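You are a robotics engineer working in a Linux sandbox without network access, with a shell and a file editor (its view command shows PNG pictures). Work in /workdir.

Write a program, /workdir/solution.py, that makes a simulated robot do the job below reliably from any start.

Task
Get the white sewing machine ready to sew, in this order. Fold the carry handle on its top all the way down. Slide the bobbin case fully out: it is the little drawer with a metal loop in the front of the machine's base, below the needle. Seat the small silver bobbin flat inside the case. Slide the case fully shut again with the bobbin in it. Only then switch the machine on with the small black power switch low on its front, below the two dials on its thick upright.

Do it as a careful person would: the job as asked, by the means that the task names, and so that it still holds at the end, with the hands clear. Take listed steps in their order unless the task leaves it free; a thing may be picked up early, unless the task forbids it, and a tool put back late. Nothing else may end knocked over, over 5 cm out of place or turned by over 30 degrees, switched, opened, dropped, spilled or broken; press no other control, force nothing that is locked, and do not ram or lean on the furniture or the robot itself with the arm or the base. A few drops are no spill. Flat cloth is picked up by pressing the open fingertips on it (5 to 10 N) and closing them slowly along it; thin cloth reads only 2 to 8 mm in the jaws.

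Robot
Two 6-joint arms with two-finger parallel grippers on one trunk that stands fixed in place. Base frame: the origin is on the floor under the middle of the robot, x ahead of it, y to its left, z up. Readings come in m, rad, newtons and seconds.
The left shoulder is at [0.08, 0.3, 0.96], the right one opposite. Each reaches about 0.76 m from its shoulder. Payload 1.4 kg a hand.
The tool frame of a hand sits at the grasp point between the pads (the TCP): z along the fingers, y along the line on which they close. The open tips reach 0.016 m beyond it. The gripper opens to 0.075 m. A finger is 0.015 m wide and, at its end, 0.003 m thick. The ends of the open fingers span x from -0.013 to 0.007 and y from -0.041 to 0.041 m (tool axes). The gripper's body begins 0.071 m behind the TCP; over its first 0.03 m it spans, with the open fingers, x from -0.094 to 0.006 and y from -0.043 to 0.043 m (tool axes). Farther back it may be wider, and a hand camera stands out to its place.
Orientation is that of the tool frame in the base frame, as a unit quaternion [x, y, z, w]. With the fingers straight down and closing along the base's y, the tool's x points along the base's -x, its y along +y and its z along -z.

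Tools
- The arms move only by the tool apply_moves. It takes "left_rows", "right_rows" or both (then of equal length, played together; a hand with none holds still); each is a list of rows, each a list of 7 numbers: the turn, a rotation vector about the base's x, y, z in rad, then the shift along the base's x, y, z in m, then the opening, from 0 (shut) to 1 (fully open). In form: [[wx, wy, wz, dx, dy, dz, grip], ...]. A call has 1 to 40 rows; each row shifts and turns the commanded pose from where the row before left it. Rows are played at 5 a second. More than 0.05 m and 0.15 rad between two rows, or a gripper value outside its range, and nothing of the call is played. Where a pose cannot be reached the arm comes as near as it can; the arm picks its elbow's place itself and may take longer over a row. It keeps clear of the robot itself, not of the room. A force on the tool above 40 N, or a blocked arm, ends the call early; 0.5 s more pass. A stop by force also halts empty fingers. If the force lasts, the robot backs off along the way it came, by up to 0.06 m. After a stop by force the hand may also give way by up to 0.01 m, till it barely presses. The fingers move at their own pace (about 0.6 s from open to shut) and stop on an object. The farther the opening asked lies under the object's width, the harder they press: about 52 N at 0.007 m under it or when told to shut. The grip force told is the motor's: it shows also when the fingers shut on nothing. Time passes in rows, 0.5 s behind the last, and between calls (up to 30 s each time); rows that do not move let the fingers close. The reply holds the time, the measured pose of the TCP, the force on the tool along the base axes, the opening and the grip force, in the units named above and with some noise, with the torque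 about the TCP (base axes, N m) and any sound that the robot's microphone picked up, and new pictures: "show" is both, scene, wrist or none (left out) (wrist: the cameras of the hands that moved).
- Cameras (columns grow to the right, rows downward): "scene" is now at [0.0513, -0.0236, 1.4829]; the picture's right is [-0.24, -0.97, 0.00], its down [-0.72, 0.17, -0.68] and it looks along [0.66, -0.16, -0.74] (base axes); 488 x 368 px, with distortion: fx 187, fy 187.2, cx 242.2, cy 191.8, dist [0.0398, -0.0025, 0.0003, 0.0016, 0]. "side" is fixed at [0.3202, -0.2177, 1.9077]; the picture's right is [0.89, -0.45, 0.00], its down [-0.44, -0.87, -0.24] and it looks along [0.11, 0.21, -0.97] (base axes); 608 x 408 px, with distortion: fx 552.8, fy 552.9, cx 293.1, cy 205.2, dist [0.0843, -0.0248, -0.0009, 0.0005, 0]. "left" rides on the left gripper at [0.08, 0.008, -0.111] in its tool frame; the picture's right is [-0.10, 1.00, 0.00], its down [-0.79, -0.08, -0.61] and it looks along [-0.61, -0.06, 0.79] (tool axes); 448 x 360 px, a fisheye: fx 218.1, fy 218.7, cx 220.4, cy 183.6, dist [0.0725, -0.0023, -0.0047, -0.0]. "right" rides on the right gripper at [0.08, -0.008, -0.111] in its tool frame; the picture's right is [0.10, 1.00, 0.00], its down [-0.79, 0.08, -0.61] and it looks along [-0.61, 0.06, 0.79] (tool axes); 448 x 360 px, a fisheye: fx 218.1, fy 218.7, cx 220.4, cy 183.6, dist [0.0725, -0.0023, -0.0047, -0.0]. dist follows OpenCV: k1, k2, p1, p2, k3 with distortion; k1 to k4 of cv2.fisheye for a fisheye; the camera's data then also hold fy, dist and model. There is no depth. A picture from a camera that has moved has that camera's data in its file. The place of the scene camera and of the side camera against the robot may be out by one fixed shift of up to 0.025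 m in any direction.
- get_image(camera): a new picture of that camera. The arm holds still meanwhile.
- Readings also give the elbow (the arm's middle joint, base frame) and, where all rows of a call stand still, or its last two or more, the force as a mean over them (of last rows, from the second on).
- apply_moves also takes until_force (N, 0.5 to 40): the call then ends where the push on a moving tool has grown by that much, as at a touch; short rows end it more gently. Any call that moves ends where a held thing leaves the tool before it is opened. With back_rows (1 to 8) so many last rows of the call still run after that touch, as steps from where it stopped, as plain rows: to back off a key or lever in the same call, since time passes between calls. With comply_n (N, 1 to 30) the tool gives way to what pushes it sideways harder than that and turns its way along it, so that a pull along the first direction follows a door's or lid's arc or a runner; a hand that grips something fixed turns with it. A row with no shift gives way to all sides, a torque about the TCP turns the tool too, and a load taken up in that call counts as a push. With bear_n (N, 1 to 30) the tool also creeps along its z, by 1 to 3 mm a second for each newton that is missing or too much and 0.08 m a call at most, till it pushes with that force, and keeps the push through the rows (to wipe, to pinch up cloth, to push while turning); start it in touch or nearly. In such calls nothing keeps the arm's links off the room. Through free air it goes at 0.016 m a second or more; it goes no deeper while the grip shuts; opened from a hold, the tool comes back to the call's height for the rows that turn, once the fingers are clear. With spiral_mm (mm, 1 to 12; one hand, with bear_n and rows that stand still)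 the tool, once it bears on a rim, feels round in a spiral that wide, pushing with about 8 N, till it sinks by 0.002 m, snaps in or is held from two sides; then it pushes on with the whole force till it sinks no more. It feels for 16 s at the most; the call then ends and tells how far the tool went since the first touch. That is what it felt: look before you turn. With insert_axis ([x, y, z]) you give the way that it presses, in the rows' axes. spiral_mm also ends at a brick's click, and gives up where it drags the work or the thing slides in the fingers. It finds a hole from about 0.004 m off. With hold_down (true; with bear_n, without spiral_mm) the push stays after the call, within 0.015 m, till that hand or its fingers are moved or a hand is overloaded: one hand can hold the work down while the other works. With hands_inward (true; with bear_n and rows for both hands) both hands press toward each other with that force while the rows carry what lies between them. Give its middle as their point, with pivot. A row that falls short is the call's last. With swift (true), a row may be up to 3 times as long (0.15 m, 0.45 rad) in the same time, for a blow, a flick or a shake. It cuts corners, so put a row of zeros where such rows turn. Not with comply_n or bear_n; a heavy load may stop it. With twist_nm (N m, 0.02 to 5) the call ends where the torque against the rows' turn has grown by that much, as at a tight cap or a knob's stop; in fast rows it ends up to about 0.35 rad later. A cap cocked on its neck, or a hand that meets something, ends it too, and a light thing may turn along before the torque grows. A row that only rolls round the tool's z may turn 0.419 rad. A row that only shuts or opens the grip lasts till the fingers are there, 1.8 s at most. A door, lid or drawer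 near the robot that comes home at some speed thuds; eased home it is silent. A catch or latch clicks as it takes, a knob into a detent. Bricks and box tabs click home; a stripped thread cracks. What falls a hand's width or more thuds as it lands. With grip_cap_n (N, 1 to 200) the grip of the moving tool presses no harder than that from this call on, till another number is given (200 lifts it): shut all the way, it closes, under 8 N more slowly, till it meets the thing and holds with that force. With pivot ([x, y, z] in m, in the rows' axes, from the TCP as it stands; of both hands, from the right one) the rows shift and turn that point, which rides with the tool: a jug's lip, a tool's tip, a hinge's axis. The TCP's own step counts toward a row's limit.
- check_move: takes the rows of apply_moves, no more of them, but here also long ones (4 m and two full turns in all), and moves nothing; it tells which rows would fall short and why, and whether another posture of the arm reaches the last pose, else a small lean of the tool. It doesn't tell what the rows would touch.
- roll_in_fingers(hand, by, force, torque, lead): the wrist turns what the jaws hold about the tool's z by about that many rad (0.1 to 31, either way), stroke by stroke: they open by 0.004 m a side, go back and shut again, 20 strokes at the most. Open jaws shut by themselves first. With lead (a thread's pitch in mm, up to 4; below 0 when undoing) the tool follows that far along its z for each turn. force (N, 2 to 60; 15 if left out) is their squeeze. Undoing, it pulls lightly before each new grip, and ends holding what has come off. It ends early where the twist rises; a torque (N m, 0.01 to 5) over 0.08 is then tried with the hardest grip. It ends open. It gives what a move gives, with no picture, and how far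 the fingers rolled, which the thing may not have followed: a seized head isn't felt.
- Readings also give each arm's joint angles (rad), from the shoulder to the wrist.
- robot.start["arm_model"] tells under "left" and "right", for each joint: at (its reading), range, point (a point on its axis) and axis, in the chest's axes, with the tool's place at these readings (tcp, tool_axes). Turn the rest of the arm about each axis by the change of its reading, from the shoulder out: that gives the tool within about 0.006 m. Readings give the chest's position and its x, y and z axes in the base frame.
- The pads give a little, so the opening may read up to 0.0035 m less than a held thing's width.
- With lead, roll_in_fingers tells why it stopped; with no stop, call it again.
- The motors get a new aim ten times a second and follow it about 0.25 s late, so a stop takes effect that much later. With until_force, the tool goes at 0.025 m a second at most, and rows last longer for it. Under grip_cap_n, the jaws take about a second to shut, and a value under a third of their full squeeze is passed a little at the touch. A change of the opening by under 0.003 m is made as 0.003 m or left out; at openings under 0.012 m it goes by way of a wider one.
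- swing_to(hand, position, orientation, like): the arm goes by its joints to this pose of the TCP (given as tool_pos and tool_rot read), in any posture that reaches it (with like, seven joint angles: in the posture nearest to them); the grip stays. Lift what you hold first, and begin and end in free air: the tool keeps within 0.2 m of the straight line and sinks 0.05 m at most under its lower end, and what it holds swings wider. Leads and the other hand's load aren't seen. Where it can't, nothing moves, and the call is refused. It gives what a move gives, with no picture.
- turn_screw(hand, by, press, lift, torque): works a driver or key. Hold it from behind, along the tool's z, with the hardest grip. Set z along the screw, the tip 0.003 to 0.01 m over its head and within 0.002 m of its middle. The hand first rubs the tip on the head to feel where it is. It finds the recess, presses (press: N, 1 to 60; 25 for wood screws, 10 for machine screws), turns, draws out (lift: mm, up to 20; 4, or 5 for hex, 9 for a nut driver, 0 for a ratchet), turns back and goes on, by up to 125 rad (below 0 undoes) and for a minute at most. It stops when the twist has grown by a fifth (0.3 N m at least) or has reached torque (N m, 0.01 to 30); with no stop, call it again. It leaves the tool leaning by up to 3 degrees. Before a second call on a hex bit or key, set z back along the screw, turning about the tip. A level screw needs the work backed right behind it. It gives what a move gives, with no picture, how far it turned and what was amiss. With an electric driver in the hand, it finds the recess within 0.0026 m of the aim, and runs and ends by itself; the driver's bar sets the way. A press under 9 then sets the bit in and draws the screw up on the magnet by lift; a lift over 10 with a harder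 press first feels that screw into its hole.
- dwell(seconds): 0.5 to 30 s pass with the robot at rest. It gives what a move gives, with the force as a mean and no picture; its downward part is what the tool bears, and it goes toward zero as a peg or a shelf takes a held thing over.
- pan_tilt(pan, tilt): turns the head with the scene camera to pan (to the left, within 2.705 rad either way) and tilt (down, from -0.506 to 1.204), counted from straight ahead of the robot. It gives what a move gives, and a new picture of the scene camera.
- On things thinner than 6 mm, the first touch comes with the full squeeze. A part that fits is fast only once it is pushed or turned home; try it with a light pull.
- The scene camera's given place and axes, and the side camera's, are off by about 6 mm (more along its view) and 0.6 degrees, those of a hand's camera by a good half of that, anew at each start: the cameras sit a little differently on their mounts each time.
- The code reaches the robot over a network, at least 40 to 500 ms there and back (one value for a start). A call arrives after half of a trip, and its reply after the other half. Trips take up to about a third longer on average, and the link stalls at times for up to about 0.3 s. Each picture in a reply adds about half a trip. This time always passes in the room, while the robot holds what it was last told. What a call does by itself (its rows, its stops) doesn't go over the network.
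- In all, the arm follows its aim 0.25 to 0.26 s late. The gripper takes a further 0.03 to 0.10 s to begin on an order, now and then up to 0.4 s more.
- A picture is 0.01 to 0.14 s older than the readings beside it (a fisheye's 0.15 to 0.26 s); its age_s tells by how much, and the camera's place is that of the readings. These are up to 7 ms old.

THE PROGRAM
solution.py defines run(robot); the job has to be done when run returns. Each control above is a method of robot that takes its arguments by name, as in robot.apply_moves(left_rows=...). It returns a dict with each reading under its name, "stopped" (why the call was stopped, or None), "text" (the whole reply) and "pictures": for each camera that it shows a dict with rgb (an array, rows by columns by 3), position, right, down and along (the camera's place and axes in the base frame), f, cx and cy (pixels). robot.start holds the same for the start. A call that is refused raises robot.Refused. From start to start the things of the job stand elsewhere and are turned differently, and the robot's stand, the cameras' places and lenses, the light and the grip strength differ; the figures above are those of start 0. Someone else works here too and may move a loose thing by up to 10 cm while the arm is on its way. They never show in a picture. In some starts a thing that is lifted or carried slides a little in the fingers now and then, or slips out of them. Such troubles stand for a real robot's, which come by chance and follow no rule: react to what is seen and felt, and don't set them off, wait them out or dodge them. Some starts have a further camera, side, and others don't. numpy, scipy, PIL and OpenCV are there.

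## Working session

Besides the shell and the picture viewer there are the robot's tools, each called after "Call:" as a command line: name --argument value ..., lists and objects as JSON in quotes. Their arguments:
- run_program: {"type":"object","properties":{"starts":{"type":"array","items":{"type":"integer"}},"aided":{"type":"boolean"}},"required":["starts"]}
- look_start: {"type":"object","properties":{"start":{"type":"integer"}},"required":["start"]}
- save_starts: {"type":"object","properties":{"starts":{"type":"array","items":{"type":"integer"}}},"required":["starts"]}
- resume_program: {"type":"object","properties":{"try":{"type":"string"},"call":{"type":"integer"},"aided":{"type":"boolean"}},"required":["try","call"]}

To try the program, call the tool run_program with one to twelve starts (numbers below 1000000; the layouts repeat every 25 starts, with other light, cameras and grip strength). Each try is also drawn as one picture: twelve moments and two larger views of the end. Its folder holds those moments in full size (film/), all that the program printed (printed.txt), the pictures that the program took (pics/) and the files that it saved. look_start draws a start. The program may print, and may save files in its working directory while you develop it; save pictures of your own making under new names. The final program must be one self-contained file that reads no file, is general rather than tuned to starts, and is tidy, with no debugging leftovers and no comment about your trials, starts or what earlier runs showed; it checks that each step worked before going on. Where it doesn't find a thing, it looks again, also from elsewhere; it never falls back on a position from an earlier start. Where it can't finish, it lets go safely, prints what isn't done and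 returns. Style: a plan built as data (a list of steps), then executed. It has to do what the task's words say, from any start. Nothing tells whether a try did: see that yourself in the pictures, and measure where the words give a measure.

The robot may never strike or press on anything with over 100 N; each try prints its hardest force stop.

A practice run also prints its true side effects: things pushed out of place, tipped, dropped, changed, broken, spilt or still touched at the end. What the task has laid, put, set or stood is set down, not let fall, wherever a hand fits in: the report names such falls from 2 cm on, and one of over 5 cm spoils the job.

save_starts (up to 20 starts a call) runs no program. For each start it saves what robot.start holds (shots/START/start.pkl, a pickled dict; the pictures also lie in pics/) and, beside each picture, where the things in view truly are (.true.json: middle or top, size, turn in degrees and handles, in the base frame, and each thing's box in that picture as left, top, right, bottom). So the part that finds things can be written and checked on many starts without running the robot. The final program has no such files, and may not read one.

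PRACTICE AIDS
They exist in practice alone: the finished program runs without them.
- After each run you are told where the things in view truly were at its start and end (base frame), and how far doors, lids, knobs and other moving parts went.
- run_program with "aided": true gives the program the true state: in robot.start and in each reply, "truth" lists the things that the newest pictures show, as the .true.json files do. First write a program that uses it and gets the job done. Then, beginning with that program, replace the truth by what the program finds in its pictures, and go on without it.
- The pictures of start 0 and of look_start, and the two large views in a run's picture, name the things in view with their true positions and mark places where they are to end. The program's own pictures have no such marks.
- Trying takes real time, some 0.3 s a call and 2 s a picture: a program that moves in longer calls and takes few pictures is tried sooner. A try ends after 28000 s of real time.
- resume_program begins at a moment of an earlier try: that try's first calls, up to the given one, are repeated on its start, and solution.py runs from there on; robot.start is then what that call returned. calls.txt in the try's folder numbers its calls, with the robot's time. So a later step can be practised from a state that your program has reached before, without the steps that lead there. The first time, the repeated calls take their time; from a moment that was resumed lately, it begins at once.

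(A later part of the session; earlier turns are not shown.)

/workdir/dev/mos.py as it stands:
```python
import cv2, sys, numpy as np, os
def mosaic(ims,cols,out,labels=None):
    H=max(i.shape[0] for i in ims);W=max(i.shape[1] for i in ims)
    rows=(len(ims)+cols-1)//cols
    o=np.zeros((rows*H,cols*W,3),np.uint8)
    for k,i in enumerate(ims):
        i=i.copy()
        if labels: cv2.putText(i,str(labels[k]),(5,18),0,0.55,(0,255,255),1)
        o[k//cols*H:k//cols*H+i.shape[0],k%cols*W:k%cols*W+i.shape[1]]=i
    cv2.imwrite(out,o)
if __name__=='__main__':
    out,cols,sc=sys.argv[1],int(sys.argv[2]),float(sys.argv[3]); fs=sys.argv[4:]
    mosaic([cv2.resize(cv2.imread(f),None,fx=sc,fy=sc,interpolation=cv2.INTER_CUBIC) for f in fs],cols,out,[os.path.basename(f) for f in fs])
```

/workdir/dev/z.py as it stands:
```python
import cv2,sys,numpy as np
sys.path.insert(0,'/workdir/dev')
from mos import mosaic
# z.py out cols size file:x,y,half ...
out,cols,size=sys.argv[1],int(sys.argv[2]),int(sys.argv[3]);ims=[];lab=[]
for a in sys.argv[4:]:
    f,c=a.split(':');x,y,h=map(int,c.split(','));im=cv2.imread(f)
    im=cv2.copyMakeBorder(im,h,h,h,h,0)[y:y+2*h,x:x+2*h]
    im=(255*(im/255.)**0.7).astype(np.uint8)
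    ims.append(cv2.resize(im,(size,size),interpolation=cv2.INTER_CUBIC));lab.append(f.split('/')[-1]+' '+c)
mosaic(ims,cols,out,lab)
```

View /workdir/dev/a.png

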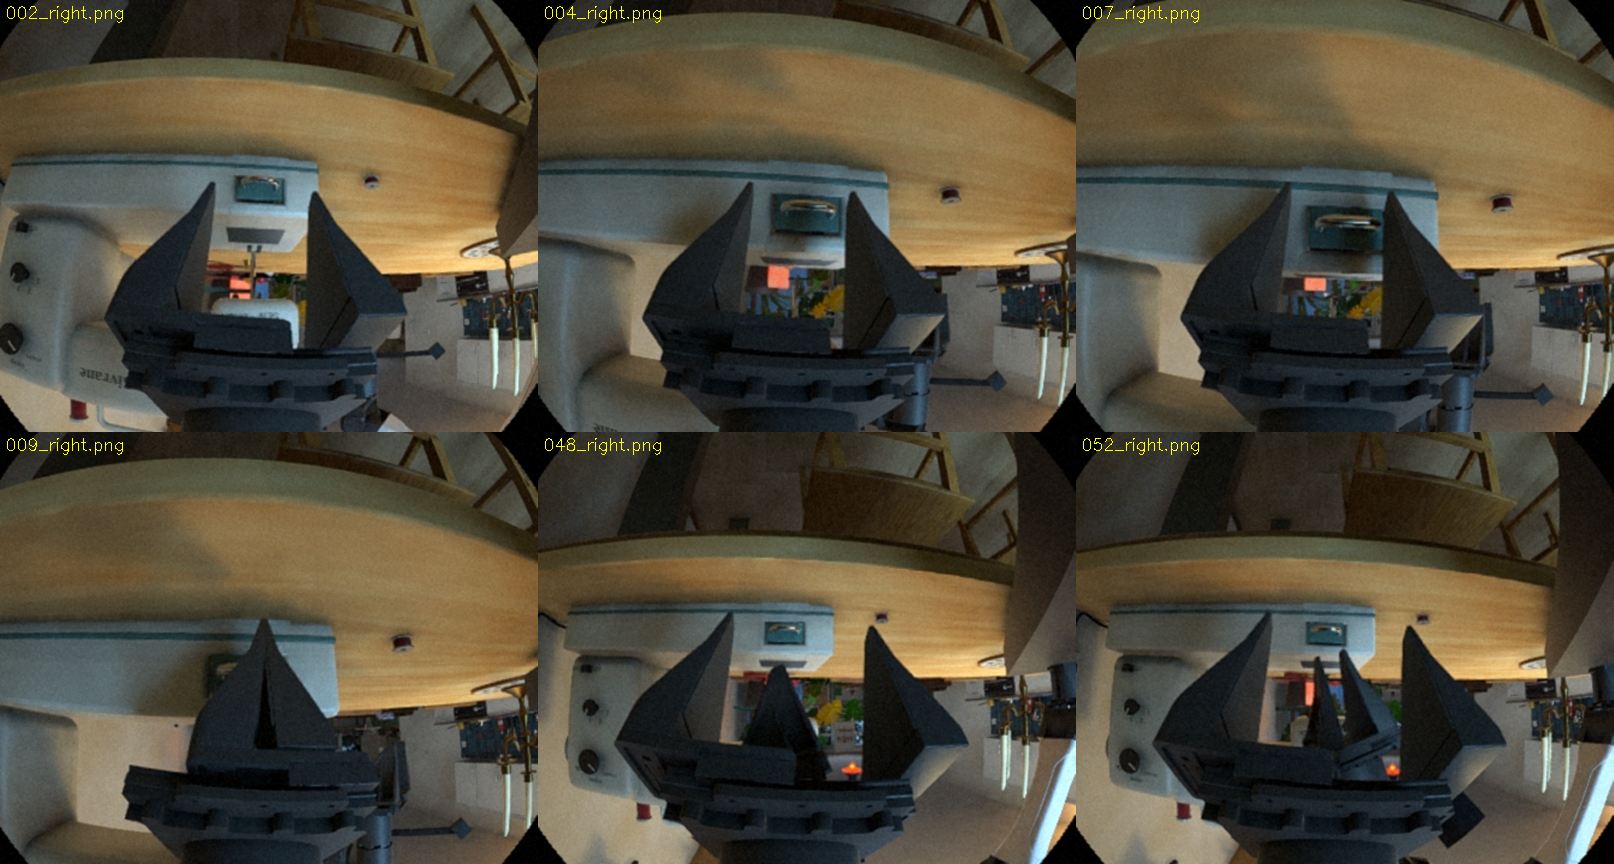

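```bash
cd /workdir; cat > dev/cam.py <<'E'
import numpy as np, cv2, json
from scipy.spatial.transform import Rotation as Rot
from scipy.optimize import least_squares
np.set_printoptions(precision=4,suppress=True,linewidth=160)
def rz(a): return Rot.from_euler('z',a,degrees=True).as_matrix()
def load(f):
    p=json.load(open(f.replace('.png','.json'))); p['rgb']=cv2.imread(f)[:,:,::-1].copy(); return p
def proj(p,Pc):
    Pc=np.asarray(Pc,float); k=p['dist']
    if p['model']=='fisheye':
        r=np.hypot(Pc[...,0],Pc[...,1])+1e-12; t=np.arctan2(r,Pc[...,2]); t2=t*t
        s=t*(1+t2*(k[0]+t2*(k[1]+t2*(k[2]+t2*k[3]))))/r; x,y=Pc[...,0]*s,Pc[...,1]*s
    else:
        a,b=Pc[...,0]/Pc[...,2],Pc[...,1]/Pc[...,2]; r2=a*a+b*b; s=1+r2*(k[0]+r2*(k[1]+r2*k[4]))
        x=a*s+2*k[2]*a*b+k[3]*(r2+2*a*a); y=b*s+k[2]*(r2+2*b*b)+2*k[3]*a*b
    return np.stack([p['f']*x+p['cx'],p['fy']*y+p['cy']],-1)
def ray(p,uv):
    uv=np.asarray(uv,float).reshape(-1,1,2); K=np.array([[p['f'],0,p['cx']],[0,p['fy'],p['cy']],[0,0,1]])
    x=(cv2.fisheye.undistortPoints(uv,K,np.array(p['dist'],float)) if p['model']=='fisheye' else cv2.undistortPoints(uv,K,np.array(p['dist'],float))).reshape(-1,2)
    d=np.c_[x,np.ones(len(x))]; return d/np.linalg.norm(d,axis=1)[:,None]
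def campose(p,s=0):
    Rm=rz(-45);tm=np.array([0.58+s*.70711,-0.028-s*.70711,0.77])
    R=Rot.from_matrix(np.array([p['right'],p['down'],p['along']]).T).as_matrix()
    return Rm.T@R,Rm.T@(np.array(p['position'])-tm)
def pnp(p,R,t,P,uv):
    f=lambda x:(proj(p,(np.array(P)-t-x[3:])@(Rot.from_rotvec(x[:3]).as_matrix()@R))-uv).ravel()
    s=least_squares(f,np.zeros(6),x_scale=[1,1,1,.2,.2,.2]); x=s.x
    return Rot.from_rotvec(x[:3]).as_matrix()@R,t+x[3:],x,s.fun
E
python3 - <<'E'
import cv2,numpy as np
def grid(f,x0,y0,x1,y1,sc):
    im=cv2.imread(f)[y0:y1,x0:x1]; im=(255*(im/255.)**0.7).astype(np.uint8)
    im=cv2.resize(im,None,fx=sc,fy=sc,interpolation=cv2.INTER_CUBIC)
    for x in range((x0+19)//20*20,x1,20):
        X=int((x-x0+.5)*sc); cv2.putText(im,str(x),(X-12,12),0,.4,(0,255,255),1)
        for y in range((y0+19)//20*20,y1,20): cv2.circle(im,(X,int((y-y0+.5)*sc)),1,(0,0,255),-1)
    for y in range((y0+19)//20*20,y1,20): cv2.putText(im,str(y),(0,int((y-y0+.5)*sc)+4),0,.4,(0,255,255),1)
    return im
cv2.imwrite('dev/a.png',grid('runs/003_start0/pics/018_right.png',60,10,390,260,5))
E
```

```text
(no output)
```

View /workdir/dev/a.png

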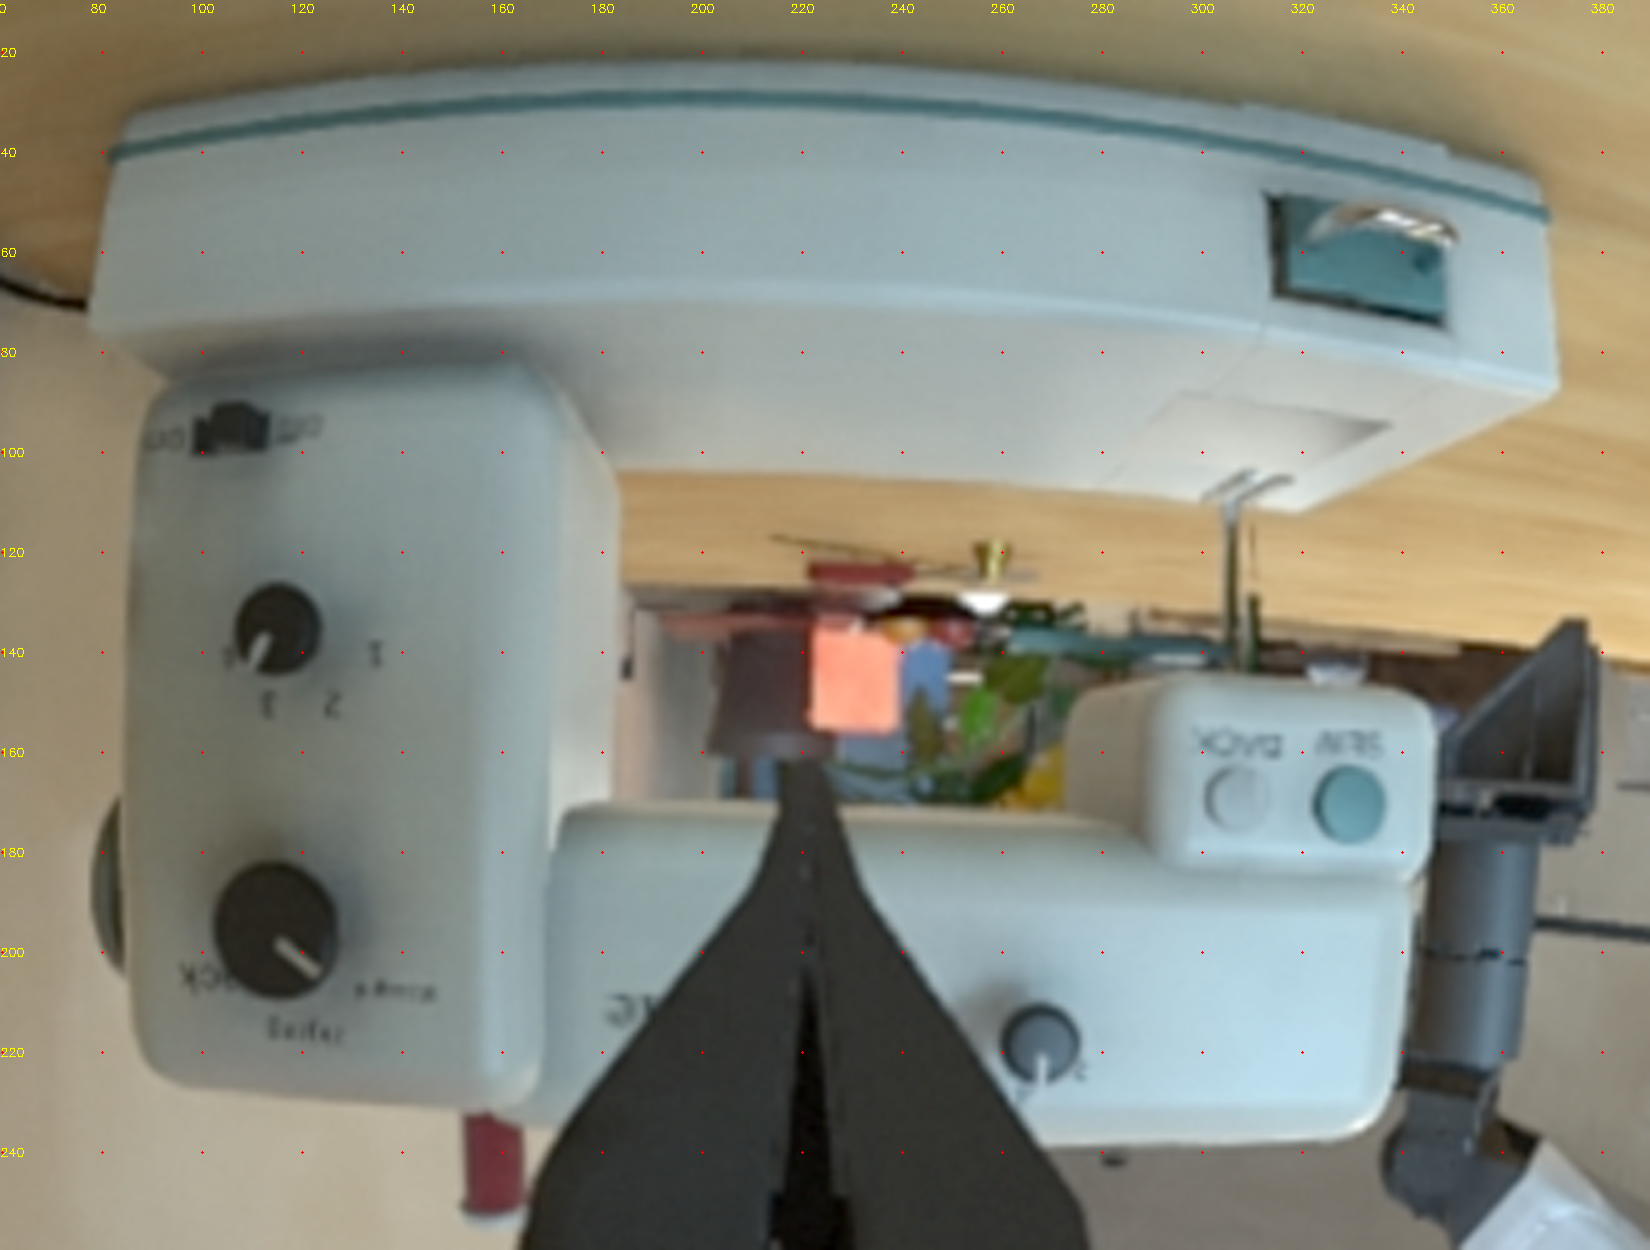

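```bash
cd /workdir; python3 - <<'E'
import sys; sys.path.insert(0,'dev')
from cam import *
p=load('runs/003_start0/pics/018_right.png'); R,t=campose(p)
px=lambda X,Y:np.array([X/5+59.5,Y/5+9.5])
P=[(0.135,-0.083,0.15),(0.135,-0.083,0.225),(-0.06,-0.068,0.25),(-0.15,-0.055,0.185),(-0.115,-0.055,0.185),(-0.135,-0.1096,0.043),(0.155,-0.075,0.095)]
uv=np.array([px(278,629),px(276,930),px(1041,1042),px(1349,803),px(1238,798),px(1400,215),px(238,420)])
R2,t2,x,f=pnp(p,R,t,P,uv); print(np.degrees(x[:3]),x[3:]*1000,f,t2)
def bp(n,X,Y,ax,v):
    d=R2@ray(p,px(X,Y))[0]; print(n,(t2+d*(v-t2[ax])/d[ax]).round(4))
for n,X,Y in [('stripe R',110,155),('stripe m',700,97),('stripe top',700,105),('stripe bot',700,89),('stripe L',1548,215),('bottom',700,60),('top edge',700,292),('top R',90,330),('top L',1558,385),('hole',1265,195),('hole',1274,294),('hole',1447,327)]: bp(n,X,Y,1,-0.085)
for n,X,Y in [('front',1283,195),('front',1288,284),('front',1445,315)]: bp(n,X,Y,1,-0.089)
for n,X,Y in [('sw',193,418),('sw',194,455),('sw',268,448),('up R',128,700),('up top',300,1092),('up L',545,1000)]: bp(n,X,Y,1,-0.065)
for n,X,Y in [('dial',235,629),('dial',321,629),('dial',215,930),('dial',338,930)]: bp(n,X,Y,1,-0.083)
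for n,X,Y in [('arm top',1100,1143),('arm L',1405,980),('arm bot',650,805),('head L',1437,780),('head bot',1250,676),('head R',1150,760),('key',1313,803),('key',1386,803)]: bp(n,X,Y,1,-0.052)
for n,X,Y in [('plate',1185,392),('plate',1393,425),('back',700,470),('backL',1300,513)]: bp(n,X,Y,2,0.075)
E
```

```text
[-1.9075  2.9492 -1.9468] [-4.5628 -3.6608 -4.8856] [-0.2297 -0.4495 -0.0745 -0.4937 -0.2237 -0.1643  0.7068 -0.2456  0.139  -0.4527  0.1514  0.8482 -0.4516  1.0152] [ 0.0041 -0.3383  0.1808]
stripe R [ 0.2016 -0.085   0.0133]
stripe m [ 0.0347 -0.085   0.0135]
stripe top [ 0.0346 -0.085   0.0159]
stripe bot [ 0.0348 -0.085   0.011 ]
stripe L [-0.2    -0.085   0.0153]
bottom [ 0.0354 -0.085   0.002 ]
top edge [ 0.0318 -0.085   0.0684]
top R [ 0.1986 -0.085   0.067 ]
top L [-0.1979 -0.085   0.0674]
hole [-0.1101 -0.085   0.0287]
hole [-0.1111 -0.085   0.0569]
hole [-0.1619 -0.085   0.0575]
front [-0.1134 -0.089   0.0302]
front [-0.1133 -0.089   0.0555]
front [-0.1589 -0.089   0.0561]
sw [ 0.1747 -0.065   0.0886]
sw [ 0.1733 -0.065   0.0993]
sw [ 0.1501 -0.065   0.0989]
up R [ 0.191  -0.065   0.1668]
up top [ 0.1391 -0.065   0.2737]
up L [ 0.0684 -0.065   0.2439]
dial [ 0.1469 -0.083   0.1503]
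dial [ 0.1228 -0.083   0.1508]
dial [ 0.1527 -0.083   0.2264]
dial [ 0.1176 -0.083   0.2249]
arm top [-0.0835 -0.052   0.2835]
arm L [-0.174  -0.052   0.2358]
arm bot [ 0.0434 -0.052   0.1934]
head L [-0.1794 -0.052   0.1774]
head bot [-0.1181 -0.052   0.1521]
head R [-0.09   -0.052   0.1766]
key [-0.1391 -0.052   0.186 ]
key [-0.1626 -0.052   0.1849]
plate [-0.0975 -0.0541  0.075 ]
plate [-0.1639 -0.0507  0.075 ]
back [0.0442 0.058  0.075 ]
backL [-0.1874  0.0628  0.075 ]
```

```bash
cd /workdir; python3 - <<'E'
import sys; sys.path.insert(0,'dev')
from cam import *
from mos import mosaic
ims=[]
for s in (0,1,2,3):
    im=cv2.imread(f'shots/{s}/pics/000_left.png')[135:295,85:375]; ims.append(cv2.resize((255*(im/255.)**0.6).astype(np.uint8),None,fx=3,fy=3,interpolation=cv2.INTER_CUBIC))
mosaic(ims,2,'dev/a.png')
E
P=runs/004_start1/pics; python3 dev/z.py dev/b.png 3 560 $P/048_right.png:205,220,50 $P/052_right.png:225,215,50 runs/003_start0/pics/018_right.png:365,165,50
```

```text
(no output)
```

View /workdir/dev/a.png

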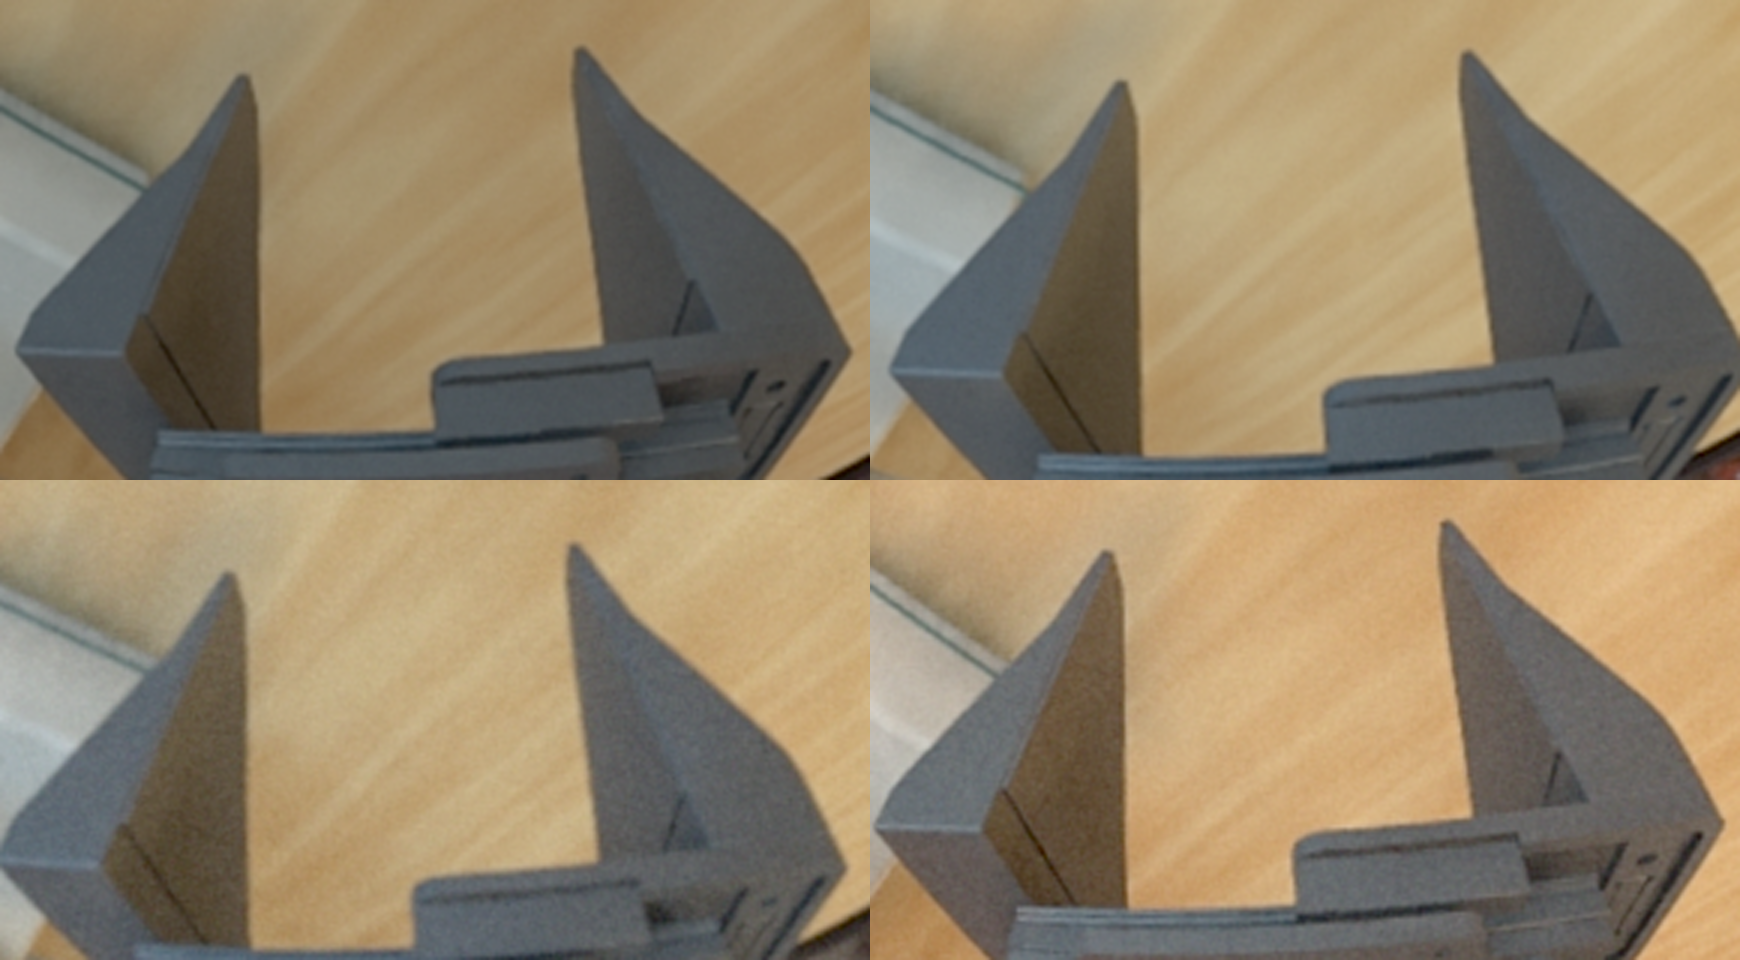

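View /workdir/dev/b.png

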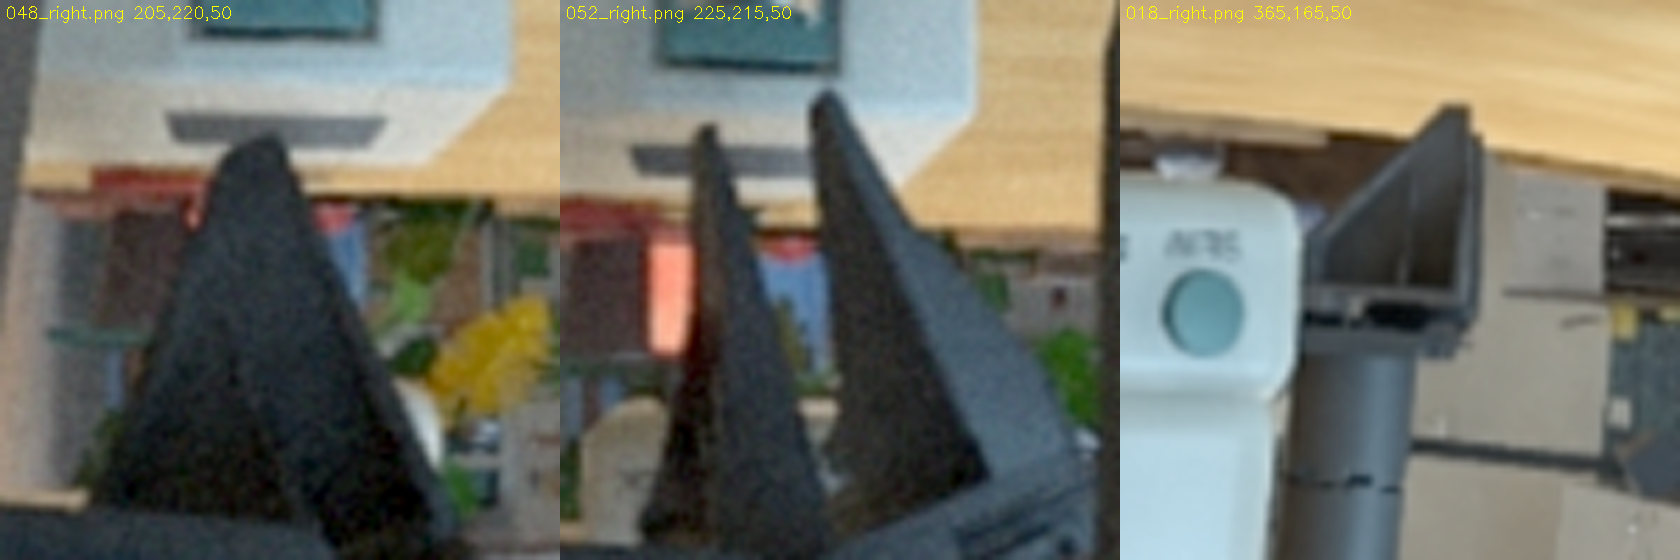

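```bash
cd /workdir; python3 - <<'E'
import sys,pickle; sys.path.insert(0,'dev')
from cam import *
from scipy.ndimage import map_coordinates as mc
out={k:[] for k in 'ab'}
for s in range(40):
    d=pickle.load(open(f'shots/{s}/start.pkl','rb')); p=d['pictures']['left']
    Rt=Rot.from_quat(d['left_tool_rot']).as_matrix(); R=Rt.T@np.array([p['right'],p['down'],p['along']]).T; t=Rt.T@(p['position']-d['left_tool_pos'])
    if s<3: print(R,t,d['left_width'])
    r=cv2.GaussianBlur(p['rgb'][...,0].astype(np.float32),(0,0),0.6)
    for side,(x0,x1) in zip('ab',((150,185),(265,300))):
        sub=r[135:175,x0:x1]; hi=np.percentile(sub,75); lo=np.percentile(sub,5); th=(hi+lo)/2
        big=cv2.resize(r,None,fx=4,fy=4,interpolation=cv2.INTER_CUBIC)<th
        ys,xs=np.nonzero(big[135*4:175*4,x0*4:x1*4]); ytip=ys.min(); xt=xs[ys<=ytip+2].mean()+x0*4; yt=ytip+135*4
        rec=[[(xt+.5)/4-.5,yt/4-.5]]
        x=int(xt)
        for dy in(2,4,7,10,15,20,25,30,40,50,60):
            row=big[yt+dy*4]; xx=x
            if not row[xx]: xx=np.nonzero(row)[0][np.abs(np.nonzero(row)[0]-x).argmin()]
            l=xx
            while row[l-1]: l-=1
            rr=xx
            while row[rr+1]: rr+=1
            x=(l+rr)//2; y=(yt+dy*4+.5)/4-.5
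            e=[[l/4-.5,y],[(rr+1)/4-.5,y]]; rec+=e if side=='b' else e[::-1]
        out[side].append(rec)
for side,sg in zip('ab',(-1,1)):
    a=np.array(out[side]); m=np.median(a,0); print(side,'tip',m[0],a[:,0].std(0))
    m=np.median(a-a[:,:1],0)+a[:,0].mean(0)
    D=ray(p,m)@R.T
    inner=t+D[1::2]*((sg*0.0375-t[1])/D[1::2,1])[:,None]
    outer=t+D[2::2]*((0.006-t[0])/D[2::2,0])[:,None]
    tip=t+D[0]*(sg*0.039-t[1])/D[0,1]
    print('tip',tip*1000, (t+D[0]*(0.016-t[2])/D[0,2])*1000); print((np.c_[inner,outer]*1000).round(1))
E
```

```text
[[-0.0979 -0.7865 -0.6098]
 [ 0.9952 -0.0772 -0.0599]
 [ 0.0001 -0.6128  0.7902]] [ 0.0806  0.0087 -0.1114] 0.075
[[-0.0976 -0.7864 -0.6099]
 [ 0.9952 -0.0775 -0.0593]
 [-0.0006 -0.6127  0.7902]] [ 0.0794  0.0071 -0.1116] 0.075
[[-0.0972 -0.7873 -0.6088]
 [ 0.9952 -0.0777 -0.0584]
 [-0.0013 -0.6116  0.7911]] [ 0.0805  0.0066 -0.1117] 0.0751Traceback (most recent call last):
  File "<stdin>", line 18, in <module>
ValueError: attempt to get argmin of an empty sequence
```

```bash
cd /workdir; python3 - <<'E'
import sys,pickle; sys.path.insert(0,'dev')
from cam import *
for run in('003_start0','004_start1'):
    L=pickle.load(open(f'runs/{run}/log.pkl','rb')); o=[]
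    for (_,a),(_,b) in zip(L,L[1:]):
        if 'taken' in b and 'right' in b['pictures'] and 'right_tool_pos' in a:
            p=b['pictures']['right'];Rt=Rot.from_quat(a['right_tool_rot']).as_matrix()
            o.append(Rt.T@(p['position']-a['right_tool_pos'])*1000)
    print(np.round(o,1).T, b['text'][:300] if 'taken' in b else '')
out={k:[] for k in 'ab'}
for s in range(40):
    d=pickle.load(open(f'shots/{s}/start.pkl','rb')); p=d['pictures']['left']
    r=cv2.GaussianBlur(p['rgb'][...,0].astype(np.float32),(0,0),0.6)
    for side,(x0,x1) in zip('ab',((150,185),(265,300))):
      try:
        sub=r[135:185,x0:x1]; hi=np.percentile(sub,75); lo=np.percentile(sub,5); th=(hi+lo)/2
        big=cv2.resize(r,None,fx=4,fy=4,interpolation=cv2.INTER_CUBIC)<th
        ys,xs=np.nonzero(big[135*4:175*4,x0*4:x1*4]); ytip=ys.min(); xt=xs[ys<=ytip+2].mean()+x0*4; yt=ytip+135*4
        rec=[[(xt+.5)/4-.5,yt/4-.5]]
        x=int(xt)
        for dy in(2,4,7,10,15,20,25,30,40,50,60):
            row=big[yt+dy*4]; xx=x
            if not row[xx]: xx=np.nonzero(row)[0][np.abs(np.nonzero(row)[0]-x).argmin()]
            l=xx
            while row[l-1]: l-=1
            rr=xx
            while row[rr+1]: rr+=1
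            x=(l+rr)//2; y=(yt+dy*4+.5)/4-.5
            e=[[l/4-.5,y],[(rr+1)/4-.5,y]]; rec+=e if side=='b' else e[::-1]
        if ytip>2: out[side].append(rec)
      except Exception as e: pass
R=np.array([[-0.0976,-0.7865,-0.6098],[0.9952,-0.0775,-0.0596],[0,-0.6127,0.7903]]); t=np.array([0.08,0.008,-0.1113])
for side,sg in zip('ab',(-1,1)):
    a=np.array(out[side]); m=np.median(a,0); print(side,len(a),'tip',m[0],a[:,0].std(0))
    m=np.median(a-a[:,:1],0)+np.median(a[:,0],0)
    D=ray(p,m)@R.T
    inner=t+D[1::2]*((sg*0.0375-t[1])/D[1::2,1])[:,None]
    outer=t+D[2::2]*((0.006-t[0])/D[2::2,0])[:,None]
    tip=t+D[0]*(sg*0.039-t[1])/D[0,1]
    print('tip',tip*1000, (t+D[0]*(0.016-t[2])/D[0,2])*1000); print((np.c_[inner,outer]*1000).round(1))
E
```

```text
[[  80.6   80.8   81.    80.6   80.3   80.9   80.7   80.4   80.6   80.6]
 [  -7.5   -7.4   -7.1   -7.    -7.7   -7.8   -7.6   -7.4   -7.2   -7.3]
 [-111.3 -111.1 -111.1 -111.1 -111.4 -111.9 -111.3 -111.2 -111.4 -111.1]] taken
[[  79.3   79.8   79.6   79.5   79.6   79.5   79.6   79.8   79.8   79.4   79.6   79.4   79.8   79.    79.5   79.4   79.2   79.6]
 [  -7.8   -8.1   -8.2   -8.2   -7.9   -8.4   -8.1   -8.2   -8.    -7.8   -8.    -7.7   -8.3   -8.    -8.3   -8.2   -8.4   -7.8]
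 [-109.9 -110.3 -110.  -110.3 -110.4 -110.3 -110.7 -110.2 -110.3 -110.2 -110.6 -110.8 -110.6 -111.  -110.7 -110.4 -110.5 -110.7]] taken
a 39 tip [163.072 161.25 ] [3.0808 3.2189]
tip [  6.0309 -39.      14.6938] [  5.264  -39.4873  16.    ]
[[  4.  -37.5  14.9   6.  -40.7  12.3]
 [  2.4 -37.5  14.8   6.  -41.2   9.9]
 [ -0.2 -37.5  14.8   6.  -41.8   6.4]
 [ -2.7 -37.5  14.7   6.  -42.4   3. ]
 [ -6.1 -37.5  13.3   6.  -43.3  -2.4]
 [ -8.6 -37.5  10.7   6.  -44.2  -7.5]
 [-10.9 -37.5   7.9   6.  -45.3 -12.3]
 [-13.5 -37.5   5.4   6.  -47.6 -16.7]
 [-18.1 -37.5   0.1   6.  -51.7 -25.1]
 [-22.  -37.5  -6.    6.  -53.6 -33. ]
 [-25.7 -37.5 -11.9   6.  -56.5 -40.2]]
b 40 tip [277.0404 152.    ] [3.5625 3.3785]
tip [ 5.6038 39.     14.8755] [ 4.9408 39.2763 16.    ]
[[  3.7  37.5  15.6   6.   40.2  11.2]
 [  2.   37.5  15.7   6.   40.7   8.6]
 [ -0.6  37.5  16.    6.   41.4   4.8]
 [ -3.   37.5  15.9   6.   42.1   1.1]
 [ -6.6  37.5  15.1   6.   43.1  -4.6]
 [ -9.   37.5  12.3   6.   44.  -10. ]
 [-11.3  37.5   9.6   6.   45.5 -15.1]
 [-13.8  37.5   7.1   6.   47.5 -20. ]
 [-18.3  37.5   1.6   6.   51.3 -29. ]
 [-22.2  37.5  -4.3   6.   54.7 -37.1]
 [-25.5  37.5 -10.5   6.   57.8 -44.6]]
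```

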